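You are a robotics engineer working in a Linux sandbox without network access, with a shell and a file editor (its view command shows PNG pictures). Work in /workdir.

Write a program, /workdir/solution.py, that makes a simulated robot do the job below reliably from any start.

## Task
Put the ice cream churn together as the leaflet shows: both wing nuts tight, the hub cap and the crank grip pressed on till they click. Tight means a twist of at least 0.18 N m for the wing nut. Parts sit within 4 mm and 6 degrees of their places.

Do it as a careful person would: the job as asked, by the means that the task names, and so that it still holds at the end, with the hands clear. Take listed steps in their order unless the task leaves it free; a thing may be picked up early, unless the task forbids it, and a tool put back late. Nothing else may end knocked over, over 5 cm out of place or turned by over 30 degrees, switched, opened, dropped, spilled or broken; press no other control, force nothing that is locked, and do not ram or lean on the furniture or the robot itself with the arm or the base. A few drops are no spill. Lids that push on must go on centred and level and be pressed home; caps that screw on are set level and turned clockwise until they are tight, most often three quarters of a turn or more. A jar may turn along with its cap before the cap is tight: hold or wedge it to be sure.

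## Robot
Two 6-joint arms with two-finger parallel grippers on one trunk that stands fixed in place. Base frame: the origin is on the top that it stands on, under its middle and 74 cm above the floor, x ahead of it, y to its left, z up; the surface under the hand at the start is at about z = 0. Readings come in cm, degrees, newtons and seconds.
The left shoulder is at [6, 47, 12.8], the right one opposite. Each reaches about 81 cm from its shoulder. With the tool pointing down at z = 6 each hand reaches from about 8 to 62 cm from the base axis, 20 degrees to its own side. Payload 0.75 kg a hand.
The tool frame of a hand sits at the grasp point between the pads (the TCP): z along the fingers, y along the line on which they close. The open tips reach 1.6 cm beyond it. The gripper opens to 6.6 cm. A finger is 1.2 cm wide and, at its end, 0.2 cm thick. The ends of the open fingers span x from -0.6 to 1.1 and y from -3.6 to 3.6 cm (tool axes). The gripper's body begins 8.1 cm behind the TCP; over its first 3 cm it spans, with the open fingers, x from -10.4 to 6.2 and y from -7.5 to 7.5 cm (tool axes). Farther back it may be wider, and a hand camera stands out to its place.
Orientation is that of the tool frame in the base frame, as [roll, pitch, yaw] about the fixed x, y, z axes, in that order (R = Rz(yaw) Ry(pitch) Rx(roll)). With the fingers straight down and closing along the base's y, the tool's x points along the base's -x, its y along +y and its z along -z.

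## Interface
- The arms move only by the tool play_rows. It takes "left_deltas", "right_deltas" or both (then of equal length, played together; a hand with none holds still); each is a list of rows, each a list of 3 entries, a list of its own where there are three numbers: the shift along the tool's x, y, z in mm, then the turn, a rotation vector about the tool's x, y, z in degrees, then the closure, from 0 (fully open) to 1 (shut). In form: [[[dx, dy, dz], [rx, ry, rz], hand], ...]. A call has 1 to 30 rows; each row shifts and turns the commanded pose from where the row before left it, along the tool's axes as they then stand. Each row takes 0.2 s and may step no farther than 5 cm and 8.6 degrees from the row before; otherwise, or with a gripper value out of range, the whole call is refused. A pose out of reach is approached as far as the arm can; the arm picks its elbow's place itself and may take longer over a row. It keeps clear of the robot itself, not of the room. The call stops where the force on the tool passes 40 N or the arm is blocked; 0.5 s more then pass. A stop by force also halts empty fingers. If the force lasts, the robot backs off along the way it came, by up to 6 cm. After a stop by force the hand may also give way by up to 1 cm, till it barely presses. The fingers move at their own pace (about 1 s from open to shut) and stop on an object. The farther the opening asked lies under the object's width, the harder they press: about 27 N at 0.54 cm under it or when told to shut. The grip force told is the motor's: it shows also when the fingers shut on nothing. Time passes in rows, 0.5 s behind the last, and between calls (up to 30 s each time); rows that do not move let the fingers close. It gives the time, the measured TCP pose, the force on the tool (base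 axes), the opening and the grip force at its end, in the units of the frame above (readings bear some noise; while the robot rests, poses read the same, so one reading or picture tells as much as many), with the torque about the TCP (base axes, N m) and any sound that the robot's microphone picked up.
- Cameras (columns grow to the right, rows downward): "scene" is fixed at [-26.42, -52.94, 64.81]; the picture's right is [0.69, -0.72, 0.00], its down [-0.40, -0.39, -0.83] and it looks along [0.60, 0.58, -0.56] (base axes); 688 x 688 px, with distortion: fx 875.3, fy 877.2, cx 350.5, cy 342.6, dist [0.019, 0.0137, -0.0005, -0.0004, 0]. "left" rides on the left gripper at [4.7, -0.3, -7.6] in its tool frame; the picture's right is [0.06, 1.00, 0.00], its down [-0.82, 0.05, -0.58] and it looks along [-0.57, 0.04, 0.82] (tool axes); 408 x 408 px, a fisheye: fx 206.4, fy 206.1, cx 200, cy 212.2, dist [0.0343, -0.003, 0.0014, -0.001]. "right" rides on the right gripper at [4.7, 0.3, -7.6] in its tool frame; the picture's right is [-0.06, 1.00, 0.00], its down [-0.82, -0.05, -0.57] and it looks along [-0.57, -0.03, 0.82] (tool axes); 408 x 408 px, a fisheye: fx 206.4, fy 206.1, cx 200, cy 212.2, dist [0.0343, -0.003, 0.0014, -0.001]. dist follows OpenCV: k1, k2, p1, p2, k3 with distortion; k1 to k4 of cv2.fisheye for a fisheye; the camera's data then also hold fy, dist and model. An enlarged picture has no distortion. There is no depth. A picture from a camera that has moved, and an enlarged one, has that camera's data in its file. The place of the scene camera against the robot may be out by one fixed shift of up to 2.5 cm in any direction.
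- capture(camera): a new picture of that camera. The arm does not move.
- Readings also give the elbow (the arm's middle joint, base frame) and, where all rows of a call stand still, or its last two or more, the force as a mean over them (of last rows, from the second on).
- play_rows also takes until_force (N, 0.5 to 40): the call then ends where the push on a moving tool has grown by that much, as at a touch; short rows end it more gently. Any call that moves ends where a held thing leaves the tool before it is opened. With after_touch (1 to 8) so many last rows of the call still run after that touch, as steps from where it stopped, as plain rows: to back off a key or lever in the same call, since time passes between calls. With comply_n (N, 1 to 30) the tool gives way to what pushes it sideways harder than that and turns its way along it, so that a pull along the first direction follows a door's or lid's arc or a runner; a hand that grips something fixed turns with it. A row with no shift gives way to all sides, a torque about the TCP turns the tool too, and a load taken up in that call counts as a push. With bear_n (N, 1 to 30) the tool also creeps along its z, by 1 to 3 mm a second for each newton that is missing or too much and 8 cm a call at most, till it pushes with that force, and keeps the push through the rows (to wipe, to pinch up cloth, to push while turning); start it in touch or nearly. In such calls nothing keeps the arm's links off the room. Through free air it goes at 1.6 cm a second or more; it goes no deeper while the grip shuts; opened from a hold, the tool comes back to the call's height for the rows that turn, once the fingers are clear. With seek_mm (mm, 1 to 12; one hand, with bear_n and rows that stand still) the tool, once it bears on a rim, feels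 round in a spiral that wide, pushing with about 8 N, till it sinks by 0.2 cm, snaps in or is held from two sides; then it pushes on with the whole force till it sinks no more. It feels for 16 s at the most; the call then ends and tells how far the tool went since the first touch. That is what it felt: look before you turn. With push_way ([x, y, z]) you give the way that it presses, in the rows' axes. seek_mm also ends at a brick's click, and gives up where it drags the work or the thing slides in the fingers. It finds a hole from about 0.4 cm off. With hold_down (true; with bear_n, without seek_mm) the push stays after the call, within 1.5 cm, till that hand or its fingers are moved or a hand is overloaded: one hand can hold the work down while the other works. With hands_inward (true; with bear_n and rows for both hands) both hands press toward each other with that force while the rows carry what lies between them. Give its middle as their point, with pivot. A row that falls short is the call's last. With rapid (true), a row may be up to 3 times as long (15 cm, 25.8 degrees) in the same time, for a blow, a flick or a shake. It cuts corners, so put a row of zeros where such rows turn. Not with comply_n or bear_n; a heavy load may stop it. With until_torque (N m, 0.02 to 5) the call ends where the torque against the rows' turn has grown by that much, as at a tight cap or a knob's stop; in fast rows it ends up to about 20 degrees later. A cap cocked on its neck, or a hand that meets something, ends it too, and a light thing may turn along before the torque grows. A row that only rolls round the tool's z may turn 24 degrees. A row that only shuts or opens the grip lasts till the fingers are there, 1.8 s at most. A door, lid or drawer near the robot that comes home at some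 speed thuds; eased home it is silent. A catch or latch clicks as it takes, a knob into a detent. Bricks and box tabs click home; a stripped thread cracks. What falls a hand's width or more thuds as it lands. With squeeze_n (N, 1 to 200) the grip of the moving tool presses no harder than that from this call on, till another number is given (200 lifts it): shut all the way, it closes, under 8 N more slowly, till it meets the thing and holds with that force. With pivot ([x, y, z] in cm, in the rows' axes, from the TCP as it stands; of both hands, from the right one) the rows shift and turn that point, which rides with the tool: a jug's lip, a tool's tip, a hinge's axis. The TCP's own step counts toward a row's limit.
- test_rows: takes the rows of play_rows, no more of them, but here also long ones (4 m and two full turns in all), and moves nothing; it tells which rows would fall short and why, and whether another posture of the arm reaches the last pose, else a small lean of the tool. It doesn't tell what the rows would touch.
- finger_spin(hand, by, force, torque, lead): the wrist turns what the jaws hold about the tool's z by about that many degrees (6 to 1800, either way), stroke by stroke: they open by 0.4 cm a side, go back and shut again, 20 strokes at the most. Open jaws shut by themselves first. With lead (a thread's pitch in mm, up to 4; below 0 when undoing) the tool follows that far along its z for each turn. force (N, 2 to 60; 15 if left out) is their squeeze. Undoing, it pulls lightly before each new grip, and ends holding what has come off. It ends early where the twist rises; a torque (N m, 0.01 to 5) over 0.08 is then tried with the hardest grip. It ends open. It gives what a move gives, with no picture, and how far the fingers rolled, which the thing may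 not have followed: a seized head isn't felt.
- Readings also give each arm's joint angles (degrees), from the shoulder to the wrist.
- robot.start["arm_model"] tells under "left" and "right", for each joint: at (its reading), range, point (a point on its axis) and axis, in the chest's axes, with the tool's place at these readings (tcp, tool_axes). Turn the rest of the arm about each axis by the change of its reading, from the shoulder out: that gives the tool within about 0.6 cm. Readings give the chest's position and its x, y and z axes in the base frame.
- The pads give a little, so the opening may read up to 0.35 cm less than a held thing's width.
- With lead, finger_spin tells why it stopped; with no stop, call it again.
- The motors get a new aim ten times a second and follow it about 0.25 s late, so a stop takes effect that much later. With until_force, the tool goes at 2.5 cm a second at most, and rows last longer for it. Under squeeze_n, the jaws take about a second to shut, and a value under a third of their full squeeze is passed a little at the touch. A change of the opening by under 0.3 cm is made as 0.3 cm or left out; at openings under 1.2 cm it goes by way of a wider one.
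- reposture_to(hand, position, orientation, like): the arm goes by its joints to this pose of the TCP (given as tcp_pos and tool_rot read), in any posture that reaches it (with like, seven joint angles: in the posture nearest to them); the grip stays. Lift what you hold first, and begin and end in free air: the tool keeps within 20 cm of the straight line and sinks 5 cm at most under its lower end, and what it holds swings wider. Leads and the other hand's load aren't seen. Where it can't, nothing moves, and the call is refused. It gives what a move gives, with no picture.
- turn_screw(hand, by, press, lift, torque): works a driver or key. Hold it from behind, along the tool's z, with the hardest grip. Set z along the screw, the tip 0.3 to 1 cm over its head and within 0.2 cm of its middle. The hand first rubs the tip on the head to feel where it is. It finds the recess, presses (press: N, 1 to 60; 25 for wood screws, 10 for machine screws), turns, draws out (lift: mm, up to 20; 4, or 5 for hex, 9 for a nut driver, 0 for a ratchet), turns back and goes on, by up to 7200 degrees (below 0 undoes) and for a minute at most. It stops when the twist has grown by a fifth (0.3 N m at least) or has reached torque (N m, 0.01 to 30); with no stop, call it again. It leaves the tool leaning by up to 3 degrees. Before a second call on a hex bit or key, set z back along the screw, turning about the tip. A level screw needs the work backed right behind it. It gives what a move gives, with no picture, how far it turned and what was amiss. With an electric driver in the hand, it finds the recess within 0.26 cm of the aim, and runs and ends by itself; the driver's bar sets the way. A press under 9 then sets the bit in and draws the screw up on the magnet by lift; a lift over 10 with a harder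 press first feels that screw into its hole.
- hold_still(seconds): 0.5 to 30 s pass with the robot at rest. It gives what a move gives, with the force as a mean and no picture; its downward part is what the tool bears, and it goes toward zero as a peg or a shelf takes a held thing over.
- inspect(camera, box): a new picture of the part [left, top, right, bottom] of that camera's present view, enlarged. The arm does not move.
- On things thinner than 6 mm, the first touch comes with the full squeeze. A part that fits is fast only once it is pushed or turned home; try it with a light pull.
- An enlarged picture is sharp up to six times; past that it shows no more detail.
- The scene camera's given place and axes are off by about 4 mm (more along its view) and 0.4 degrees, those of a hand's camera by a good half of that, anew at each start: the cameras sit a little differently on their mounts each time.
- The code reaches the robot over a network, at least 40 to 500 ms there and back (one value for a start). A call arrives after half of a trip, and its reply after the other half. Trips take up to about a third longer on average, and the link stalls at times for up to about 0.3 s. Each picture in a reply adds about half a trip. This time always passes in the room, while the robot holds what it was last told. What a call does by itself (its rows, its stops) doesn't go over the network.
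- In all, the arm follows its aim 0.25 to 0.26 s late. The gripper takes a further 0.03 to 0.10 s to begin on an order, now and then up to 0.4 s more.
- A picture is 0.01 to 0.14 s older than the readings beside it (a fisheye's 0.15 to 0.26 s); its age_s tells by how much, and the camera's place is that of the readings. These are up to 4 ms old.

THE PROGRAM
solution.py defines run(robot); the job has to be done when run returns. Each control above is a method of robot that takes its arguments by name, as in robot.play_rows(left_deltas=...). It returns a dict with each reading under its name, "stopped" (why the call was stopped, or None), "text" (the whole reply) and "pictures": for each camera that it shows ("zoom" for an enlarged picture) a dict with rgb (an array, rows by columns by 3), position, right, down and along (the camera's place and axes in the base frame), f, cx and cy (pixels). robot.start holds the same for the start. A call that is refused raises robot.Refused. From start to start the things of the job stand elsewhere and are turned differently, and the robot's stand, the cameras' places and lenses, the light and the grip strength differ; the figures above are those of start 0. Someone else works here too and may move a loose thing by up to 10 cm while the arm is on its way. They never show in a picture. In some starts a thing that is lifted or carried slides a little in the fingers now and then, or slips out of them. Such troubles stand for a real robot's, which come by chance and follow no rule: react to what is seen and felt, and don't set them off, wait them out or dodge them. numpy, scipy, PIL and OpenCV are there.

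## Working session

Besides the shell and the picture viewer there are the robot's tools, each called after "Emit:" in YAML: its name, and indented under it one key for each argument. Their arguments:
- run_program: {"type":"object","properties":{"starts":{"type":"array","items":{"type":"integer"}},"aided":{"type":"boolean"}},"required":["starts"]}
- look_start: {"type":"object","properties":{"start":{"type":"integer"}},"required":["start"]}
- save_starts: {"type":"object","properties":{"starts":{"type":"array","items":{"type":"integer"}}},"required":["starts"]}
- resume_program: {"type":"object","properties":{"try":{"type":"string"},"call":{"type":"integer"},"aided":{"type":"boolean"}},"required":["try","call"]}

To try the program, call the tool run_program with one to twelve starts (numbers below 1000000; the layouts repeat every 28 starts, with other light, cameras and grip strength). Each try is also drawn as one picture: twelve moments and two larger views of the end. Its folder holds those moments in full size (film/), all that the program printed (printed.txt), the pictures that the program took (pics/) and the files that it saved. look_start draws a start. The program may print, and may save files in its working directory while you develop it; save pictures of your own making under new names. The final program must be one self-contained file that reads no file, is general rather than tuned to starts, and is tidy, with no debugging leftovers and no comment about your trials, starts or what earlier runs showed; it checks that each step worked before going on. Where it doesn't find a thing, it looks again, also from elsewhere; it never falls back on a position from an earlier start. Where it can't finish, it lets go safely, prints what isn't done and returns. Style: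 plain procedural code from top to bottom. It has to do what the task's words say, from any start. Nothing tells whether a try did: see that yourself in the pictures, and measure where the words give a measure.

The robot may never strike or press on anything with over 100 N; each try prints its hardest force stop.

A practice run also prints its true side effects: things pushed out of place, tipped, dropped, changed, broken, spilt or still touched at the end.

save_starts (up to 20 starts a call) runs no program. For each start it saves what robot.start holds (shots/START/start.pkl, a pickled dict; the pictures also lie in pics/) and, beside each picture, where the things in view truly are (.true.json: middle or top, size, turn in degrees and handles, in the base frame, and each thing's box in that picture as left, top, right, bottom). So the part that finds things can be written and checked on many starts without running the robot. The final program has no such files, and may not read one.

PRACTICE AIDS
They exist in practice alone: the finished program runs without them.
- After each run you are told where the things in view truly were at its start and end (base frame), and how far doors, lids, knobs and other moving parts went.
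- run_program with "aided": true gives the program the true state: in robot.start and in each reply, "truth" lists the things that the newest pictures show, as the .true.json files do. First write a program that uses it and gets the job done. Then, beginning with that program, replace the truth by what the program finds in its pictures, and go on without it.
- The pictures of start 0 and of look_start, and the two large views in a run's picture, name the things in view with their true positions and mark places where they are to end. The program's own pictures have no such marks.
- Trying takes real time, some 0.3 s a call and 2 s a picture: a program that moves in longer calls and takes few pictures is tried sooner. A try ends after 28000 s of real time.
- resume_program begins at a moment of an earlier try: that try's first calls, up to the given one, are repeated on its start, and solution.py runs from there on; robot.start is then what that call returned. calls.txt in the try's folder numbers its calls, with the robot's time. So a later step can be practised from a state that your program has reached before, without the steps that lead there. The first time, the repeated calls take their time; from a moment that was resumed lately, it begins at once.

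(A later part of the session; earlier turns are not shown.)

```bash
cd /workdir && sed -n 400,860p solution.py
```

```text
def pixel_rates(picture, X):
    """How the points' pixels move with a twist in the camera's frame (points x 2 x 6)."""
    rates = np.stack([(pixels(picture, X + e) - pixels(picture, X - e)) / 2e-3 for e in np.eye(3) * 1e-3], -1)
    return np.concatenate([rates, np.cross(X[:, None], rates)], -1)


def behind_mesh(X, shape, T):
    """Which points does the mesh hide? The points and its pose are in the camera's frame."""
    hidden = np.zeros(len(X), bool)
    if not behind_balls(X, np.r_[apply(T, shape['middle']), shape['radius']][None]).any():
        return hidden
    f = np.flatnonzero(shape['hides'] & (shape['normals'] @ inv(T)[:3, 3] > shape['offsets']))
    quads = apply(T, shape['points'])[shape['faces'][f]]
    u = (X[:, :2] / np.maximum(X[:, 2:], 1e-3)).astype(np.float32)
    w = (quads[..., :2] / np.maximum(quads[..., 2:], 1e-3)).astype(np.float32)
    low, high = w.min(1), w.max(1)
    near = (low <= u.max(0)).all(1) & (high >= u.min(0)).all(1) & (quads[..., 2].max(1) > 0)
    quads, low, high, f = quads[near], low[near], high[near], f[near]
    i, j = np.nonzero((u[:, :1] >= low[:, 0]) & (u[:, :1] <= high[:, 0]) & (u[:, 1:] >= low[:, 1]) & (u[:, 1:] <= high[:, 1]))
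    inside = (np.einsum('nkc,nc->nk', np.cross(quads, np.roll(quads, -1, 1))[j], X[i]) <= 0).all(1)
    depth = ((X[i] - quads[j, 0]) * (shape['normals'][f[j]] @ T[:3, :3].T)).sum(1)
    hidden[i[inside & (depth < -0.004)]] = True
    return hidden


def behind_balls(X, balls):
    along = np.clip(unit(X) @ balls[:, :3].T, 0, norm(X)[:, None])
    return (norm(unit(X)[:, None] * along[..., None] - balls[:, :3]) < balls[:, 3]).any(1)


def outline(picture, shape, T, meshes=(), balls=np.zeros((0, 4)), most=250):
    """Points on the edges that the camera sees of a mesh, and the edges' directions, in the mesh's frame."""
    E = shape['edges']
    front = shape['normals'] @ inv(T)[:3, 3] > shape['offsets']
    E = E[(front[E[:, 2]] != front[E[:, 3]]) | (shape['sharp'] & front[E[:, 2]])]
    A, B = shape['points'][E[:, 0]], shape['points'][E[:, 1]]
    XA, XB = apply(T, A), apply(T, B)
    length = np.minimum(norm(pixels(picture, XA) - pixels(picture, XB)), 1500) * (np.minimum(XA, XB)[:, 2] > 0.5) + 1e-6
    total = np.cumsum(length)
    t = np.arange(1.5, total[-1], max(3, total[-1] / (5 * most)))
    i = np.searchsorted(total, t)
    P, D = B[i] + (A - B)[i] * ((total[i] - t) / length[i])[:, None], unit(B - A)[i]
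    X = apply(T, P + 0.004 * unit(shape['normals'][E[i, 2]] + shape['normals'][E[i, 3]]))
    keep = np.flatnonzero(in_view(picture, X))
    keep = keep[~behind_balls(X[keep], balls)]
    for other, place in [(shape, T), *meshes]:
        keep = keep[~behind_mesh(X[keep], other, place)]
    if len(keep) > most:
        keep = keep[np.linspace(0, len(keep) - 1, most).astype(int)]
    return P[keep], D[keep]


def edge_pixels(picture, T, P, D):
    """The pixels of edge points and the edges' normals there."""
    u = pixels(picture, apply(T, P))
    return u, unit(pixels(picture, apply(T, P + 0.01 * D)) - u)[:, ::-1] * [1, -1]


def smooth(picture):
    if 'smooth' not in picture:
        picture['smooth'] = cv2.GaussianBlur(picture['rgb'].astype(np.float32), (0, 0), 0.75) + 14
    return picture['smooth']


def tone_steps(picture, u, n, reach):
    """The four sharpest steps of tone along each normal: their offsets and strengths."""
    s = np.arange(-reach - 3, reach + 3.1, 0.5)
    sideways = n[:, None, None, ::-1] * [-1, 1] * np.linspace(-3, 3, 5)[:, None, None]
    grid = (u[:, None, None] + n[:, None, None] * s[:, None] + sideways).astype(np.float32).reshape(len(u), -1, 2)
    rows = cv2.remap(smooth(picture), grid, None, cv2.INTER_LINEAR, borderMode=cv2.BORDER_REPLICATE)
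    rows = rows.reshape(len(u), 5, len(s), 3).mean(1)
    mean = cv2.GaussianBlur((rows[:, 3:] + rows[:, :-3]) / 2, (31, 1), 5, borderType=cv2.BORDER_REPLICATE)
    step = norm((rows[:, 3:] - rows[:, :-3]) / mean @ TONES)
    shading = np.minimum(cv2.blur(step, (21, 1), borderType=cv2.BORDER_REPLICATE), 0.04)[:, 1:-1]
    before, here, after = step[:, :-2], step[:, 1:-1], step[:, 2:]
    strength = np.maximum(here - shading - 0.006, 0) * ((here > before) & (here >= after))
    offset = s[1:-4] + 0.75 + 0.25 * (before - after) / np.minimum(before + after - 2 * here, -1e-9) * (strength > 0)
    best = np.argsort(-strength, 1)[:, :4]
    return np.take_along_axis(offset, best, 1), np.take_along_axis(strength / (strength + 0.04), best, 1)


def edge_maps(picture, shrink):
    """For twelve directions of the normal, how strong an edge lies at each pixel of the shrunk picture."""
    if ('edges', shrink) not in picture:
        tones = np.log(smooth(picture)) @ TONES
        tones[..., 1:] = cv2.GaussianBlur(np.ascontiguousarray(tones[..., 1:]), (0, 0), 0.6)
        tones = cv2.resize(tones, None, fx=1 / shrink, fy=1 / shrink, interpolation=cv2.INTER_AREA)
        gx, gy = cv2.Sobel(tones, -1, 1, 0, scale=0.25), cv2.Sobel(tones, -1, 0, 1, scale=0.25)
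        xx, yy, xy = (gx * gx).sum(2), (gy * gy).sum(2), (gx * gy).sum(2)
        step, angle = np.sqrt(xx + yy), np.arctan2(2 * xy, xx - yy)
        step = np.maximum(step - np.minimum(cv2.blur(step, (9, 9)), 0.05) - 0.008, 0)
        maps = [step / (step + 0.04) * np.maximum(np.cos(angle - k * np.pi / 6), 0) ** 3 for k in range(12)]
        picture['edges', shrink] = np.stack([cv2.GaussianBlur(cv2.dilate(m, np.ones((3, 3))), (0, 0), 0.8) for m in maps])
    return picture['edges', shrink]


def slide(picture, u, n, steps, shrink):
    """How well the edge points match for each shift of up to so many steps of the shrunk picture."""
    maps = edge_maps(picture, shrink)
    if picture.get(('padded', shrink), (-1,))[0] < steps:
        picture['padded', shrink] = steps, np.pad(maps, ((0, 0), (steps, steps), (steps, steps)), constant_values=0.15)
    pad, padded = picture['padded', shrink]
    corners = np.clip(np.round((u + 0.5) / shrink - 0.5).astype(int), 0, maps.shape[1] - 1) + pad - steps
    score = np.zeros((2 * steps + 1, 2 * steps + 1), np.float32)
    for (x, y), k in zip(corners, np.round(heading(n) / 15).astype(int) % 12):
        score += padded[k, y:y + 2 * steps + 1, x:x + 2 * steps + 1]
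    return score / len(u)


def rough_fit(picture, T, A, P, D):
    """Searches the poses twist(A y) T on a grid, for y of unit spread. Gives the best y and its grain in pixels."""
    u, n = edge_pixels(picture, T, P, D)
    rates = pixel_rates(picture, apply(T, P)) @ A
    gain = np.linalg.pinv(rates.mean(0), 1e-3)
    bending = np.einsum('nc,nck->nk', n, rates - rates @ gain @ rates.mean(0))
    _, sizes, modes = np.linalg.svd(bending / np.sqrt(len(P)), full_matrices=False)
    reach = 3 * np.linalg.norm(rates.mean(0), 2)
    if reach < 4 and sizes[0] < 1.5:
        return np.zeros(6), 1
    shrink = int(np.clip(min(max(reach / 20, sizes[0] / 2), np.ptp(u, axis=0).max() / 28), 1, 6))
    steps = int(min(reach / shrink + 2, 70))
    shifts = np.stack(np.meshgrid(*[np.arange(-steps, steps + 1) * shrink] * 2), -1) @ gain.T
    counts = np.minimum((1.1 * sizes[:3] / shrink + 0.4).astype(int), (4, 2, 1))
    axes = [np.arange(-k, k + 1) * 2.4 / (k + 0.5) for k in counts]
    best = -np.inf, None
    for y in np.stack(np.meshgrid(*axes), -1).reshape(-1, 3) @ modes[:3]:
        if norm(y) < 3:
            score = slide(picture, *edge_pixels(picture, twist(A @ y) @ T, P, D), steps, shrink)
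            score = score - 0.008 * ((shifts + y) ** 2).sum(-1)
            if score.max() > best[0]:
                best = score.max(), y + shifts.reshape(-1, 6)[score.argmax()]
    return best[1], shrink


def fine_fit(picture, shape, T, A, blockers, y, grain):
    """Draws the edges onto the picture's. Gives y, its information and the share of edges met."""
    widths = [w for w in (7, 5, 3.5, 2.5) if w < 1.5 * grain + 1.2] + [1.8, 1.3, 1.0, 0.8]
    for k, width in enumerate(widths):
        if k % 2 == 0 or width < 1:
            P, D = outline(picture, shape, twist(A @ y) @ T, *blockers)
            if len(P) < 12:
                return y, np.eye(6), None
            u, n = edge_pixels(picture, twist(A @ y) @ T, P, D)
            offsets, strengths = tone_steps(picture, u, n, int(2.5 * width) + 1)
        for _ in range(3):
            X = apply(twist(A @ y) @ T, P)
            gaps = offsets - ((pixels(picture, X) - u) * n).sum(1)[:, None]
            pulls = strengths ** 2 * np.exp(-0.5 * (gaps / width) ** 2)
            gap, met = (pulls * gaps).sum(1) / (pulls.sum(1) + 1e-12), pulls.sum(1) / (pulls.sum(1) + 0.15)
            J = np.einsum('nc,nck->nk', n, pixel_rates(picture, X)) @ A
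            weighted = J.T * met / (3 + width ** 2)
            information = np.eye(6) + weighted @ J
            y = y + np.linalg.solve(information, weighted @ gap - y)
    return y, information, float(met.mean())


def best_fit(picture, shape, T, A, blockers, restarts):
    """A rough fit and then a fine one; with restarts, the best of so many more from random poses."""
    fits = []
    for y in [np.zeros(6), *chance.normal(0, 1, (restarts, 6))]:
        P, D = outline(picture, shape, twist(A @ y) @ T, *blockers, most=120)
        if len(P) >= 16:
            step, grain = rough_fit(picture, twist(A @ y) @ T, A, P, D)
            fits.append(fine_fit(picture, shape, T, A, blockers, y + step, grain))
    return max(fits, key=lambda fit: (fit[2] or 0) - 0.004 * norm(fit[0]) ** 2)


# ---------------------------------------------------------------- what is believed about the room

# Each frame has a pose in its parent frame and six rows of the filter's square root for that pose's error.
PARTS = ('can', 'dasher', 'lid', 'bridge', 'bush', 'first nut', 'second nut', 'crank', 'cap', 'grip')
THINGS = ('tub', 'block', 'leaflet') + PARTS
FRAMES = ('scene',) + tuple(hand + end for hand in HANDS for end in (' stand', '', ' camera', ' fingers')) + THINGS
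ROWS = {name: slice(6 * i, 6 * i + 6) for i, name in enumerate(FRAMES)}
JOINT_ROWS = {hand: slice(6 * len(FRAMES) + 12 * i, 6 * len(FRAMES) + 12 * i + 12) for i, hand in enumerate(HANDS)}
root = np.zeros((6 * len(FRAMES) + 24,) * 2)
frames, arms, last_places, mistakes, bumps = {}, {}, {}, [], []
# The share of its edges that a thing has to meet; the wooden grip, faint on a wooden table, is given a start.
MATCH, FAINT = 0.52, {'grip': 0.1}


def weight_share(hand, q):
    """How much of its greatest load each joint bears from the arm's own weight."""
    F, twists = links(hand, q), joint_twists(hand, q)
    load = np.zeros(6)
    for point, mass, joints in ((F[2][:3, 3], 0.5, 2), (F[3][:3, 3], 0.6, 3), (apply(F[5], (0, 0, -11)), 0.4, 6)):
        load[:joints] -= mass * deg(twists[:3].T + np.cross(twists[3:].T, point))[:joints, 2]
    return load / (1, 70, 33, 3.6, 3.6, 1)


def joint_error_map(hand, q):
    """A joint's true angle differs from its reading by an offset and by its give under the arm's weight."""
    return np.hstack([np.eye(6), np.diag(weight_share(hand, q))])


def locate(name):
    """A frame's pose in the room, and its error as a twist for each of the filter's independent variables."""
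    if name is None:
        return np.eye(4), np.zeros((6, len(root)))
    T, J = locate(frames[name]['parent'])
    if name in HANDS:
        errors = joint_error_map(name, arms[name]['joints'])
        q = arms[name]['joints'] + errors @ arms[name]['errors']
        J = J + adjoint(T) @ joint_twists(name, q) @ errors @ root[JOINT_ROWS[name]]
        T = T @ forward(name, q)
    T = T @ frames[name]['pose']
    return T, J + adjoint(T) @ root[ROWS[name]]


def place_of(name):
    return locate(name)[0]


def doubt(name, other):
    """The greatest standard error of where one frame lies from another."""
    (T, J), (_, other_J) = locate(name), locate(other)
    return np.linalg.norm((adjoint(inv(T)) @ (J - other_J))[:3], 2)


def loosen(name, length, angle, about_pose=np.eye(4)):
    """Allows for a shift and a turn of these sizes that may have happened unseen."""
    extra = np.zeros((len(root), 6))
    extra[ROWS[name]] = spread(about_pose, length, angle)
    root[:] = np.linalg.qr(np.hstack([root, extra]).T, 'r').T


def assume(name, parent, T, length, angle, about_pose=np.eye(4)):
    frames[name] = dict(parent=parent, pose=T)
    root[ROWS[name]] = 0
    loosen(name, length, angle, about_pose)


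def assume_resting(name, T, length, angle):
    """The thing rests on the table at about this pose; on its side it may have rolled."""
    middle = MESHES[kind(name)]['middle']
    assume(name, None, T, (length, length, 0.03), (0.3, 0.3, angle), inv(T) @ shift(apply(T, middle)))
    if on_its_side(T):
        loosen(name, 0, (1.5, 1.5, 12 if kind(name) == 'nut' else 0))


def attach(name, parent):
    """From now on the frame goes along with another one."""
    (T, J), (parent_T, parent_J) = locate(name), locate(parent)
    frames[name] = dict(parent=parent, pose=inv(parent_T) @ T)
    root[ROWS[name]] = adjoint(inv(T)) @ (J - parent_J)


def forget(name):
    last_places[name] = place_of(name)
    mistakes.append((kind(name), last_places[name][:3, 3]))
    del frames[name]


def relabel(name, symmetry):
    """Describes a symmetrical part by another of its equal frames."""
    frames[name]['pose'] = frames[name]['pose'] @ symmetry
    root[ROWS[name]] = adjoint(inv(symmetry)) @ root[ROWS[name]]


def correct(step):
    for name, frame in frames.items():
        frame['pose'] = frame['pose'] @ twist(step[ROWS[name]])
    for hand in HANDS:
        arms[hand]['errors'] = arms[hand]['errors'] + step[JOINT_ROWS[hand]]


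def take_joints(hand, q):
    """Notes new joint readings. The arm's small unmodelled error changes as it travels."""
    arm = arms[hand]
    arm['joints'] = q
    travel = norm(q - arm['joints_when_seen'])
    if travel > 0.3:
        kept = np.exp(-travel / 50)
        frames[hand]['pose'] = between(np.eye(4), frames[hand]['pose'], [kept])[0]
        root[ROWS[hand]] *= kept
        loosen(hand, 0.06 * np.sqrt(1 - kept ** 2), 0.14 * np.sqrt(1 - kept ** 2), shift(0, 0, -8))
        arm['joints_when_seen'] = q


def begin_belief(start):
    for record in (frames, last_places, mistakes, bumps):
        record.clear()
    root[:] = 0
    for hand in HANDS:
        T = read_pose(start, hand)
        q = inverse(hand, T)
        arms[hand] = dict(joints=q, joints_when_seen=q, errors=np.zeros(12), opening=start[hand + '_gripper_width'],
                          given_mount=inv(T) @ given_pose(start['pictures'][hand]), lens=start['pictures'][hand])
        root[JOINT_ROWS[hand], JOINT_ROWS[hand]] = np.diag([2.5] * 6 + [0.8] * 6)
    assume('scene', None, given_pose(start['pictures']['scene']), 1.2, 0.4)
    frames['scene']['lens'] = start['pictures']['scene']
    for hand in HANDS:
        assume(hand + ' stand', None, np.eye(4), 0.6, 0.3, shift(SHOULDER[hand]))
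        assume(hand, hand + ' stand', np.eye(4), 0.06, 0.14, shift(0, 0, -8))
        assume(hand + ' camera', hand, CAMERA_MOUNT[hand], (0.17, 0.17, 0.3), 0.3)
        assume(hand + ' fingers', hand, np.eye(4), 0.02, 0.1)


def shape_of(name):
    return fingertip_mesh(arms[name.split()[0]]['opening']) if kind(name) == 'fingers' else MESHES[kind(name)]


def blockers_in(camera, name):
    """The meshes and balls, in the camera's frame, that may hide the named thing."""
    view = inv(place_of(camera))
    meshes = [(shape_of(other), view @ place_of(other)) for other in THINGS if other in frames and other != name]
    balls = [np.zeros((0, 4))]
    for hand in HANDS:
        T = view @ place_of(hand)
        if name != hand + ' fingers':
            meshes.append((finger_mesh(arms[hand]['opening'], 0.07), T))
        if camera != hand + ' camera':
            balls += [carried(T, HAND_BALLS), carried(view, arm_balls(hand, arms[hand]['joints']))]
    return meshes, np.vstack(balls + [carried(view, MAST_BALLS)])


def snapshot():
    return root.copy(), {name: dict(frame) for name, frame in frames.items()}, [arms[hand]['errors'] for hand in HANDS]


def go_back(saved):
    root[:] = saved[0]
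    frames.clear()
    frames.update({name: dict(frame) for name, frame in saved[1].items()})
    for hand, errors in zip(HANDS, saved[2]):
        arms[hand]['errors'] = errors


def measure(picture, name, enough=MATCH, slack=None):
    """Fits a thing to a picture and, if it matches, learns from that. Gives the share of its edges that were met, or
    None where too little of it shows. With slack (the arguments of loosen) it allows for more than was expected."""
    shape, camera, saved = shape_of(name), picture['camera'], snapshot()
    if slack:
        loosen(*slack)
    for last in (False, False, True):
        (T, J), (C, camera_J) = locate(name), locate(camera)
        T, B = inv(C) @ T, adjoint(inv(C)) @ (J - camera_J)
        blockers = blockers_in(camera, name)
        P, _ = outline(picture, shape, T, *blockers, most=120)
        score = None
        if len(P) < 16 or (doubt(name, camera) > 1 and in_view(picture, apply(T, shape['points'])).mean() < 0.75):
            break
        middle, size = apply(T, P.mean(0)), np.ptp(P, axis=0).max()
        blur = 0.008 + 0.25 * norm(middle) / picture['f']
        tipping = 0.1 + deg(blur / size)
        unsure = np.column_stack([spread(T @ shift(P.mean(0)), blur, (tipping, tipping, 4 if kind(name) in ROUND else tipping)),
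                                  np.r_[middle * blur / size, 0, 0, 0]])
        A = np.linalg.cholesky(B @ B.T + unsure @ unsure.T)
        # The tub's many rings invite false fits, and the arms are gauged by it.
        y, information, score = best_fit(picture, shape, T, A, blockers, 16 * (name == 'tub' and doubt(name, camera) > 0.7))
        if score is None or norm(y) > 5:
            score = score and min(score, 0.3)
            break
        score += FAINT.get(name, 0)
        gain = np.linalg.solve(A, B).T
        step = root @ gain @ y
        done = last or max(norm(step[rows][:3]) + 15 * norm(step[rows][3:]) for rows in ROWS.values()) < 1.5
        if score < enough * (1 if done else 0.8):
            break
        correct(step)
        if done:
            root[:] = root @ np.linalg.cholesky(np.eye(len(root)) - gain @ (np.eye(6) - inv(information)) @ gain.T)
            return score
    go_back(saved)
    return score


def try_moves(picture, name, moves):
    """Shifts the belief of a part by that one of some moves, in its own frame, after which its outline matches best."""
    def match(move):
        P, D = outline(picture, shape_of(name), T @ move, *blockers, most=80)
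        return slide(picture, *edge_pixels(picture, T @ move, P, D), 5, shrink).max() if len(P) > 12 else 0

    if picture is not None:
        T, blockers = inv(place_of(picture['camera'])) @ place_of(name), blockers_in(picture['camera'], name)
        shrink = int(np.clip(picture['f'] / norm(T[:3, 3]) * shape_of(name)['radius'] / 25, 1, 8))
        relabel(name, max(moves, key=match))


def find_turn(picture, name):
    if kind(name) not in ROUND:
        try_moves(picture, name, rz(np.arange(0, SYMMETRY[kind(name)], 7.5)))


# ---------------------------------------------------------------- keeping clear of things

def box_gap(points, box):
    """How far points lie outside a rounded box."""
    x, hx, hy, r, z0, z1 = box
    dx, dy = np.abs(points[..., 0] - x) - hx + r, np.abs(points[..., 1]) - hy + r
    side = np.hypot(np.maximum(dx, 0), np.maximum(dy, 0)) + np.minimum(np.maximum(dx, dy), 0) - r
    end = np.maximum(z0 - points[..., 2], points[..., 2] - z1)
    return np.hypot(np.maximum(side, 0), np.maximum(end, 0)) + np.minimum(np.maximum(side, end), 0)


def skin(name):
    """Balls of no size all over a part's surface."""
    points = []
    for x, hx, hy, r, z0, z1 in BOXES[kind(name)]:
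        ring = slab(hx, hy, r, x)
        ring = np.vstack([ring, ring[:1]])
        way = np.r_[0, np.cumsum(norm(np.diff(ring, axis=0)))]
        ring = np.stack([np.interp(np.arange(0, way[-1], 1.3), way, column) for column in ring.T], 1)
        points += [level(ring, z) for z in np.linspace(z0, z1, int((z1 - z0) / 2.5) + 2)]
    return level(np.vstack(points), 0)


def obstacles(skip=()):
    """Every known obstacle but the table, as a pose and a box."""
    found = [(place_of(name), box) for name in THINGS if name in frames and name not in skip and name != 'leaflet'
             for box in BOXES[kind(name)]]
    found += [(np.eye(4), (0, 5.6, 5.6, 5.6, 0, 9)), (ry(-12.5), (0, 3.2, 3.2, 3.2, 0, 80))]
    for hand in HANDS:
        T = place_of(hand + ' stand') @ shift(SHOULDER[hand] * (1, 1, 0))
        found += [(T @ rz(yaw), (0, 10.2, 4.2, 0, -1, 0.9)) for yaw in (0, 45, 90, 135)]
        found += [(T, (0, 8.8, 8.8, 8.8, 0, 1.8)), (T, (0, 6.5, 6.5, 6.5, 0, 9))]
    if 'leaflet' in frames:
        T = place_of('leaflet')
        found += [(T @ rx(LEAFLET_SLOPE) @ shift(0, 15, 0), (0, 21.3, 15.5, 0, -15, 0.2)), (T @ shift(0, 40, 0), (0, 200, 20, 0, 0, 150))]
    return found


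def lost_things():
    """Obstacles where things were last seen."""
    return [(T, box) for name, T in last_places.items() if name not in frames for box in BOXES[kind(name)]]


def clearance(balls, boxes):
    """The least gap between a set of balls (or each of a stack of sets) and the boxes."""
    sets = balls.reshape(-1, *balls.shape[-2:])
    middles = sets[..., :3].mean(1)
    radii = (norm(sets[..., :3] - middles[:, None]) + sets[..., 3]).max(1)
    gap = np.full(len(sets), 12.0)
    for T, box in boxes:
        near = box_gap(apply(inv(T), middles), box) - radii < gap
        if near.any():
            gap[near] = np.minimum(gap[near], (box_gap(apply(inv(T), sets[near, :, :3]), box) - sets[near, :, 3]).min(1))
    return gap.reshape(balls.shape[:-2])


def height_of(balls):
    return (balls[..., 2] - balls[..., 3]).min(-1)


def joints_for(hand, T):
    """The joint readings at which the tool truly has this pose in the room."""
    q = inverse(hand, inv(place_of(hand + ' stand')) @ T @ inv(frames[hand]['pose']))
    typical = q if q.ndim == 1 else np.array([0, 10, 80, 0, 70, 0])
    return q - joint_error_map(hand, typical) @ arms[hand]['errors'], q


def tool_at(hand, q):
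    """Where the tool truly is at these joint readings."""
    errors = joint_error_map(hand, q.reshape(-1, 6).mean(0)) @ arms[hand]['errors']
    return place_of(hand + ' stand') @ forward(hand, q + errors) @ frames[hand]['pose']


def reach_room(hand, T):
    read, true = joints_for(hand, T)
```

```bash
cd /workdir && sed -n 860,1300p solution.py
```

```text
    read, true = joints_for(hand, T)
    return np.minimum(joint_room(read), joint_room(true) + 3)


def foot_gap(hand, q, balls):
    """How far balls on the hand stay from the zone round the arm's foot that the robot keeps it out of."""
    balls = carried(shift(-SHOULDER[hand] * (1, 1, 0)) @ forward(hand, q), balls)
    return (box_gap(balls[..., :3], (-0.7, 11.5, 10.3, 9.0, -5, 9.5)) - balls[..., 3]).min(-1)


def other_hand(hand):
    return HANDS[1 - HANDS.index(hand)]


def held_by(hand):
    return next((name for name in PARTS if name in frames and frames[name]['parent'] == hand), None)


def route(hand, goal, margin=3.0):
    """Joint readings along a clear way to the goal, or None. Near its two ends it may pass things more closely."""
    start, load, other = arms[hand]['joints'], held_by(hand), other_hand(hand)
    bare = hand_balls(arms[hand]['opening'])
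    balls = np.vstack([bare, carried(frames[load]['pose'], skin(load))]) if load else bare
    boxes = obstacles(skip=[load]) + lost_things()
    others = np.vstack([arm_balls(other, arms[other]['joints']), carried(place_of(other), hand_balls(FULL_OPENING)[::5])])

    def gaps(q):
        tools = tool_at(hand, q)
        near, far = carried(tools, balls), arm_balls(hand, q)[:, 3:]
        body = np.concatenate([carried(tools, HAND_BALLS), far], 1)
        apart = (norm(body[:, :, None, :3] - others[:, :3]) - body[:, :, None, 3] - others[:, 3]).min((1, 2))
        gap = np.min([clearance(np.concatenate([near, far], 1), boxes), height_of(near) / 3, apart - 1, foot_gap(hand, q, bare) + 1], 0)
        return gap, tools[:, :3, 3]

    end_gaps, ends = gaps(np.array([start, goal]))
    lifts = sorted(((a, b) for a in np.linspace(0, 1, 6) for b in np.linspace(0, 1, 6)), key=lambda ab: sum(ab) + max(ab))
    for attempt in range(120):
        vias = [q + part * (np.array([q[0], -15, 65, 0, 105, q[5]]) - q) for q, part in zip((start, goal), lifts[attempt % 36])]
        vias = np.clip(vias + chance.normal(0, 10, (2, 6)) * (attempt >= 36), JOINT_LOW, JOINT_HIGH) if attempt else vias
        corners = [start, *vias, goal]
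        way = np.vstack([np.linspace(a, b, int(np.abs((b - a) * (1, 1, 0.8, 0.5, 0.4, 0.3)).max() / 2.5) + 2)[1:]
                         for a, b in zip(corners, corners[1:])])
        gap, places = gaps(way)
        needed = np.minimum(margin, (end_gaps - 0.25 + 0.2 * np.maximum(norm(places[:, None] - ends) - 1, 0)).min(1))
        if (gap >= needed).all():
            return corners
    return None


# ---------------------------------------------------------------- choosing grasps

# For each kind: the width gripped, the height of the pads on it, how far down the fingers it lies,
# and the bearings of the grasps in its frame.
HOLDS = {'can': (5.89, 10.3, 0.4, (0,)), 'dasher': (1.0, 14.0, 0.7, range(0, 90, 15)), 'lid': (2.4, 1.85, 1.1, (0,)),
         'bridge': (3.37, 0.85, 1.1, (0,)), 'bush': (2.68, 1.7, 1.2, (0,)), 'nut': (3.56, 1.4, 1.2, (90,)),
         'crank': (2.37, 0.9, 1.1, (-30, -15, 0, 15, 30, 150, 165, 180, 195, 210)),
         'cap': (1.88, 1.0, 1.1, (0,)), 'grip': (2.6, 2.9, 0.9, (0,))}
# Where that place on a long part is not free, it is gripped so much farther along and taken into the open first.
SPARE_PLACES = {'can': [(0, 0, z) for z in (-2.3, -4.5, -6.8, -8.8)], 'dasher': [(0, 0, -3), (0, 0, 2)],
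                'bridge': [(x, 0, 0) for x in (-6, -3, 3, 6)]}
PAD_X = 0.35
TILTS = np.array([side + tilt for side in (0, 90, 180, -90) for tilt in (-38, -30, -20, -10, 0, 10, 20, 28, 36, 45)])
PINCH_TILTS = np.arange(-54, 55, 9)
BACK_OFF, LIFT, RELAY_COST = 5.0, 4.0, 3.0
# Squat and flat parts right themselves when they are let go at a slant of up to so much.
SQUAT = ('nut', 'bush', 'cap')
DROP_LEAN = {**dict.fromkeys(SQUAT, 25), 'bridge': 60, 'lid': 82, 'crank': 82}


def grasps(name):
    """Tool poses in the part's frame, and which of them are at a spare place."""
    width, height, depth, bearings = HOLDS[kind(name)]
    bearings, tilts = [a.ravel() for a in np.meshgrid(bearings, TILTS)]
    places = shift([(0, 0, 0), *SPARE_PLACES.get(name, ())]) @ shift(0, 0, height)
    tools = (places[:, None] @ pointing(bearings, tilts) @ shift(-PAD_X, 0, -depth)).reshape(-1, 4, 4)
    boxes = [(np.eye(4), box) for box in BOXES[kind(name)]]
    fit = (clearance(carried(tools, HAND_BALLS), boxes) > 0.5) & (clearance(carried(tools, finger_points(width + 1)), boxes) > 0)
    return tools[fit], np.flatnonzero(fit) >= len(tilts)


def equal_frames(name):
    return rz(np.arange(0, 360, SYMMETRY[kind(name)]))


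def levelled(name):
    """The frame in which a part is gripped: its pose, but if it lies on its side, rolled a little so that a grasp is level.
    A nut keeps some of its roll, so that the fingers meet its wings squarely enough."""
    T, (share, period) = place_of(name), (0.4, 180) if kind(name) == 'nut' else (1, 15)
    return T @ rz(share * wrap(heading(T[2]) + 90, period)) if on_its_side(T) else T


def wing_down(name):
    """Is it a nut with a wing's tip flat on the table? Only upright fingers that touch the table get hold of that."""
    return kind(name) == 'nut' and apply(place_of(name), [(1.78, 0, 1.4), (-1.78, 0, 1.4)])[:, 2].min() < 0.55


def opening_for(width, slack):
    return min(width + slack, FULL_OPENING)


def awkwardness(hand, ways, opening, boxes):
    """The cost of each of a stack of short ways of the tool. It is infinite where the arm can't go them."""
    room, q = reach_room(hand, ways).min(1), joints_for(hand, ways)[0]
    body = np.concatenate([carried(ways, HAND_BALLS), arm_balls(hand, q)[..., 3:, :]], -2)
    fingers = finger_points(opening)[::3]
    gap = np.min([clearance(carried(ways, fingers), boxes), clearance(body, boxes), height_of(body),
                  foot_gap(hand, q, np.vstack([fingers, HAND_BALLS]))], (0, 2))
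    steady = np.abs(np.diff(q, axis=1)).max((1, 2)) < 70
    cost = 3 * np.exp(-np.abs(room) / 7) + 4 * np.exp(-np.abs(gap) / 0.8) + np.abs(q[:, 0, 5]) / 300 + np.abs(q[:, 0, 3]) / 150
    return np.where((room > 0) & (gap > 0.1) & steady, cost, np.inf)


def pose_costs(hand, tools, rise, opening, boxes, most_roll=0.22):
    """The cost of each tool pose for gripping, with the ways back along the fingers and straight up."""
    costs = np.full(tools.shape[:-2], np.inf)
    fit = (np.abs(tools[..., 2, 1]) < np.where(tools[..., 2, 3] > 9, 0.7, most_roll)) & (lean(tools) > 122)
    fit[fit] = reach_room(hand, tools[fit]) > 0
    if fit.any():
        tools = tools[fit]
        ways = np.stack([tools, tools @ shift(0, 0, -BACK_OFF / 2), tools @ shift(0, 0, -BACK_OFF),
                         *[shift(0, 0, z) @ tools for z in (rise / 2, rise)]], 1)
        tilt, roll = deg(np.arcsin(-tools[:, 2, :2])).T
        costs[fit] = awkwardness(hand, ways, opening, boxes) + ((tilt - 15) / 50) ** 2 + (roll / 6) ** 2
    return costs


def settled(name, T):
    """The pose in which a part comes to rest when it is let go on the table."""
    return on_table(name, leaning(T, min(RESTING_TILTS[kind(name)], key=lambda tilt: abs(tilt - lean(T)))))


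def aslant(name):
    """For a squat part that is not upright, the slant at which to let it go."""
    if kind(name) not in SQUAT or lean(place_of(name)) < 45:
        return []
    return [on_table(name, rx(DROP_LEAN[kind(name)]) @ RESTS[kind(name)][0])]


def table_poses(name, rests, count=10, jitter=0):
    """Poses in which to set a part down, at places well apart with room round them and away from any bump."""
    boxes = obstacles([name]) + [(shift(T[0, 3], T[1, 3], 0), (0, 4, 4, 4, 0, 2)) for T in bumps if T[2, 3] < 6]
    places = np.array([(x, y, 0.0) for x in np.arange(8, 50, 2) for y in np.arange(-28, 50, 2)])
    merit = np.minimum(clearance(level(places + (0, 0, 1), 0)[:, None], boxes), 11) - np.abs(places[:, 1]) / 12
    merit += jitter * chance.random(len(places))
    poses = []
    for _ in range(count):
        place = places[merit.argmax()]
        merit[norm(places - place) < 8] = -np.inf
        poses += [shift(place) @ rz(yaw) @ rest for rest in rests
                  for yaw in np.arange(0, SYMMETRY[kind(name)] if lean(rest) < 1e-3 else 360, 45)]
    return [T for T in poses if clearance(carried(T, skin(name)), boxes) > 2.5]


def plan_move(name, seats, rise, jitter):
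    """The first leg of the best way to a seat, by way of the table where the part has to be turned up or handed over.
    Gives the hand, the part's frame, the grasp, its width, and the poses on the table to choose from (None for the seat);
    or None if there is no way. Jitter in the costs leads to another choice than the last."""
    width, _, depth, _ = HOLDS[kind(name)]
    (tools, spare), same, boxes = grasps(name), equal_frames(name), obstacles([name])

    def costs_at(T):
        placed = (T @ same)[:, None] @ tools
        lever = norm((placed @ (PAD_X, 0, depth, 1))[..., :2] - apply(T, MESHES[kind(name)]['middle'])[:2])
        costs = np.array([pose_costs(hand, placed, LIFT, opening_for(width, 1.3), boxes) for hand in HANDS])
        return costs + 2 * spare + lever * {'can': 1.5, 'bridge': 0.3}.get(name, 0)

    def slant_costs(T):
        return ((180 - lean((T @ same)[:, None] @ tools)) / 10) ** 2

    here = costs_at(levelled(name)) + wing_down(name) * slant_costs(place_of(name))
    here += jitter * chance.random((2, 1, len(tools)))
    onward = np.array([pose_costs(hand, seats[:, None] @ tools, rise, opening_for(width, 1.0), boxes).min(0) for hand in HANDS])
    onward[:, spare] = np.inf
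    via, stops, puts, takes = np.full(onward.shape, -1), [], [], []
    upright, *others = RESTS[kind(name)]
    for relays, rests in enumerate(([upright], aslant(name) + others[:1]), 1):
        if (here.min(1) + onward).min() < 3 + relays * (RELAY_COST + 1.5):
            break
        stops += table_poses(name, rests)
        for T in stops[len(puts):]:
            costs = costs_at(T)
            puts.append(costs.min(1))
            if 1 < lean(T) < 45:
                costs = costs_at(settled(name, T))
            elif on_its_side(T) and kind(name) == 'nut':
                costs = costs + slant_costs(T) + 3
            takes.append(costs.min(1) + lean(T) / 45)
        for _ in range(2 if stops else 0):
            total = np.array(puts) + (np.array(takes) + onward).min((1, 2))[:, None, None] + RELAY_COST
            via = np.where(total.min(0) < onward, total.argmin(0), via)
            onward = np.minimum(total.min(0), onward)
    total = here.min(1) + onward
    h, g = np.unravel_index(total.argmin(), total.shape)
    if not np.isfinite(total[h, g]):
        return None
    return HANDS[h], same[here[h, :, g].argmin()], tools[g], width, None if via[h, g] < 0 else stops[via[h, g]] @ same


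def plan_pinch(name, jitter):
    """A move into the open for a part that no proper grasp fits. It is pinched whichever way it can be,
    and let go as it lay or, if the hand can turn it so far, at a slant from which it rights itself."""
    T, shape, boxes = place_of(name), MESHES[kind(name)], obstacles([name])
    point = shift(apply(T, (0, 0, min(shape['middle'][2], HOLDS[kind(name)][1]))))
    releases = np.array([pointing(0, tilt) @ rx(roll) for tilt in PINCH_TILTS for roll in (0, -40, 40)])
    slant, options = DROP_LEAN.get(kind(name), 0) * (lean(T) > 45), []
    for bearing in heading(T[:3, 2 if on_its_side(T) else 0]) + np.arange(0, 360, 15):
        tools = point @ pointing(bearing, PINCH_TILTS) @ shift(-PAD_X, 0, -1.1)
        width = 2 * np.abs(apply(inv(tools[0]) @ T, shape['points'])[:, 1]).max()
        extra = 2 * width + 6 * (lean(releases[:, None] @ inv(tools) @ T).min(0) > slant)
        for hand in HANDS if width < 6.2 else ():
            costs = pose_costs(hand, tools, LIFT, opening_for(width, 1.3), boxes) + extra + jitter * chance.random(len(tools))
            options += [(cost, hand, tool, width) for cost, tool in zip(costs, tools) if np.isfinite(cost)]
    plans = []
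    for cost, hand, tool, width in sorted(options, key=lambda option: option[0])[:8]:
        for attitude in sorted((U for U in releases @ inv(tool) @ T if lean(U) < slant), key=lean) + [T]:
            stops = np.array(table_poses(name, [on_table(name, rz(yaw) @ pose(attitude)) for yaw in (0, 22)], 4, jitter=4))
            if len(stops) and np.isfinite(pose_costs(hand, stops @ inv(T) @ tool, LIFT, opening_for(width, 1), boxes, 0.7).min()):
                plans.append((cost + lean(attitude) / 10, (hand, np.eye(4), inv(levelled(name)) @ tool, width, stops)))
                break
    if not plans:
        forget(name)
        raise Setback('no grasp leads the %s to its place' % name)
    return min(plans, key=lambda plan: plan[0])[1]


# ---------------------------------------------------------------- moving the arms

# A joint comes to rest below its command by its sag, and short of it by its friction.
SAG = np.array([0, 1.3, 0.55, 0.2, 0.3, 0])
FRICTION, FRICTION_UNDER_LOAD = np.array([0.12, 0.22, 0.36, 0.1, 0.16, 0.12]), np.array([0, 0.65, 0, 0, 0, 0])
STIFFNESS = rad(np.array([43, 265, 227, 10.4, 37.1, 10.4])) * 100


class Setback(Exception):
    """A step went wrong and has to be tried again."""


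# The sounds heard lately, and the push fits that are known to be home.
heard, latched = set(), set()


def listen(reply):
    """Notes the sounds in a reply. A pop is the hub cap, levered off by the crank."""
    sounds = reply['text'].partition('heard:')[2].split('\n')[0]
    if 'snap' in sounds or 'click' in sounds:
        heard.add('click')
    if 'pop' in sounds:
        latched.discard('cap')
    return reply


def note(reply):
    listen(reply)
    for hand in HANDS:
        arms[hand]['joints'] = inverse(hand, read_pose(reply, hand))
        arms[hand]['opening'] = reply[hand + '_gripper_width']
    return reply


def command_for(hand, q, step, force=(0, 0, 0)):
    """The pose to ask for so that the joints, having come by this step, rest at q and push with this force."""
    load = weight_share(hand, q)
    twists = deg(joint_twists(hand, q))
    torque = (twists[:3].T + np.cross(twists[3:].T, forward(hand, q)[:3, 3])) @ np.asarray(force)
    way = np.clip(step / (0.06, 0.06, 0.08, 0.15, 0.15, 0.2), -1, 1)
    up, down = arms[hand]['lag']
    friction = FRICTION + FRICTION_UNDER_LOAD * np.abs(load) + (up - down) / 2
    return forward(hand, q - SAG * load + (up + down) / 2 + friction * way + torque / STIFFNESS)


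def play(robot, hand, rows, **options):
    """Plays rows. A stop that was not asked for is a setback."""
    reply = note(robot.play_rows(**{hand + '_deltas': rows}, **options))
    if reply['stopped']:
        arms[hand]['command'] = read_pose(reply, hand)
        if 'until_torque' not in options:
            if 'left the tool' not in reply['stopped']:
                bumps.append(place_of(hand))
            raise Setback(reply['stopped'])
    return reply


def send(robot, hand, commands):
    """Plays rows through the commanded poses. Gives the last reply."""
    arm, rows = arms[hand], []
    for T in commands:
        D = inv(arm['command']) @ T
        count = int(max(norm(D[:3, 3]) / 4.5, norm(turn_of(D)) / 8)) + 1
        for step in between(arm['command'], T, np.arange(1, count + 1) / count):
            D, arm['command'] = inv(arm['command']) @ step, step
            rows.append([(D[:3, 3] * 10).tolist(), turn_of(D).tolist(), arm['closure']])
    for first in range(0, len(rows), 30):
        reply = play(robot, hand, rows[first:first + 30])
    return reply


def follow(robot, hand, way, force=(0, 0, 0)):
    """Takes the joints through a list of readings, and lets them come to rest."""
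    steps = np.diff([arms[hand]['joints'], *way], axis=0)
    commands = [command_for(hand, q, step, force) for q, step in zip(way, steps)]
    return send(robot, hand, commands + commands[-1:] * 2)


def go_straight(robot, hand, T, stride=1.5, force=(0, 0, 0)):
    """Moves the tool in a straight line to a pose in the room, by about a stride in each row."""
    start = place_of(hand)
    count = int(max(norm((T - start)[:3, 3]), norm(turn_of(inv(start) @ T)) / 3) / stride) + 1
    way = [joints_for(hand, step)[0] for step in between(start, T, np.arange(1, count + 1) / count)]
    if min(joint_room(q) for q in way) < -4:
        raise Setback('the %s arm does not reach there' % hand)
    return follow(robot, hand, way, force)


def retreat(robot, hand, step):
    """Moves the tool by a step in the room, or by as much of it as the arm can."""
    way = shift(np.linspace(0, 1, 13)[1:, None] * step) @ place_of(hand)
    count = np.argmin(np.r_[reach_room(hand, way) > -2, False])
    if count and joint_room(arms[hand]['joints']) > -4:
        go_straight(robot, hand, way[count - 1], 1.0)


def miss(hand, T, points=((PAD_X, 0, 1),)):
    """By how much the worst of some points that ride on the tool misses where it would be with the tool at T."""
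    return max(apply(place_of(hand), points) - apply(T, points), key=lambda gap: norm(gap[:2]))


def learn_lag(hand, goal, step):
    """Learns from where a move through free air ended how far each joint lags its command."""
    arm = arms[hand]
    if np.abs(goal - arm['joints']).max() > 1.2:
        arm['command'] = command_for(hand, arm['joints'], step)
    else:
        shares = np.where([step > 0, step < 0], 0.6, 0.15) * (np.abs(step) > 0.04)
        arm['lag'] = np.clip(arm['lag'] + shares * (goal - arm['joints']), -0.8, 0.8)


def step_to(robot, hand, T, stride=1.5):
    goal = joints_for(hand, T)[0]
    step = goal - arms[hand]['joints']
    go_straight(robot, hand, T, stride)
    learn_lag(hand, goal, step)


def settle(robot, hand, T, within=0.1, points=((PAD_X, 0, 1),), tries=6):
    """Brings the tool to T in free air, correcting for the joints' friction until it is there."""
    for _ in range(tries):
        if norm(miss(hand, T, points) * (1, 1, 0.6)) < within and norm(turn_of(inv(place_of(hand)) @ T)) < 1:
            return
        step_to(robot, hand, T)


def travel(robot, hand, goal, margin=3.0):
    """Takes the arm round the obstacles to these joint readings."""
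    corners = route(hand, goal, margin) or route(hand, goal, margin / 2)
    if corners is None:
        raise Setback('no clear way for the %s arm' % hand)
    way = []
    for a, b in zip(corners, corners[1:]):
        fine = forward(hand, np.linspace(a, b, 9))
        turning = sum(norm(turn_of(inv(A) @ B)) for A, B in zip(fine, fine[1:]))
        count = int(max(norm(np.diff(fine[:, :3, 3], axis=0)).sum() / 3.3, turning / 6.5)) + 1
        way += list(np.linspace(a, b, count + 1)[1:])
    arms[hand]['lag'] = arms[hand]['lag'] / 2
    follow(robot, hand, way)
    learn_lag(hand, goal, way[-1] - way[-2])


def roll_by(robot, hand, angle, pace, **options):
    """Turns the last joint alone."""
    count = int(abs(angle) / pace) + 1
    arms[hand]['command'] = arms[hand]['command'] @ rz(angle)
    rows = [[[0, 0, 0], [0, 0, float(angle / count * (k < count))], arms[hand]['closure']] for k in range(min(count + 2, 30))]
    return play(robot, hand, rows, **options)


def set_opening(robot, hand, opening):
    arms[hand]['closure'] = float(np.clip(1 - opening / FULL_OPENING, 0, 1))
    return send(robot, hand, [arms[hand]['command']])


def park(robot, hand):
    """Swings the arm out to its side, clear of the work and of the scene camera's view."""
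    goal = np.array([83 if hand == 'left' else -83, -15, 100, 0, 88, 0])
    if np.abs(arms[hand]['joints'] - goal).max() > 10:
        travel(robot, hand, goal, margin=4.0)


def park_both(robot):
    for hand in HANDS:
        park(robot, hand)


def begin_motion(robot):
    latched.clear()
    for hand in HANDS:
        arms[hand].update(lag=np.zeros((2, 6)), closure=0.0)
        arms[hand]['command'] = command_for(hand, arms[hand]['joints'], np.zeros(6))


# ---------------------------------------------------------------- looking

def shoot(robot, camera, middle=None, radius=None):
    """A picture from a hand or from the scene camera: the whole view, or the part round a point of the room."""
    frame = 'scene' if camera == 'scene' else camera + ' camera'
    lens = frames['scene']['lens'] if camera == 'scene' else arms[camera]['lens']
    if middle is None:
        picture = listen(robot.capture(camera=camera))['pictures'][camera]
    else:
        X, size = apply(inv(place_of(frame)), middle), len(lens['rgb'])
        if not in_view(lens, X):
            return None
        half = np.clip(lens['f'] * radius / norm(X), size / 12, size / 2)
        u = np.clip(pixels(lens, X), half, size - half)
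        box = [int(round(v)) for v in (*(u - half), *(u + half))]
        picture = listen(robot.inspect(camera=camera, box=box))['pictures']['zoom']
    if camera == 'scene':
        return dict(picture, camera=frame)
    return dict(picture, camera=frame, joints=inverse(camera, given_pose(picture) @ inv(arms[camera]['given_mount'])))


def grip_point(name):
    """The point between the pads, with the tool's axes, in the frame of a held part."""
    return inv(frames[name]['pose']) @ shift(PAD_X, 0, 1)


def study(picture, names):
    """Measures the named things in a picture, those whose place is best known first. Where one does not match,
    it may have slid in the fingers, or the hand may be farther off than expected."""
    if picture is None:
        return {}
    camera, scores = picture['camera'], {}
    for hand in HANDS:
        take_joints(hand, picture['joints'] if camera == hand + ' camera' and 'joints' in picture else arms[hand]['joints'])
    names = [name for name in names if name in frames]
    for name in sorted(names, key=lambda name: doubt(name, camera) / shape_of(name)['radius']):
        scores[name] = measure(picture, name)
        if scores[name] is None or scores[name] >= MATCH or camera == 'scene':
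            continue
        if frames[name]['parent'] in HANDS:
            scores[name] = measure(picture, name, MATCH + 0.05, (name, (0.4, 0.1, 0.4), (3, 10, 6), grip_point(name)))
        elif name == 'tub':
```

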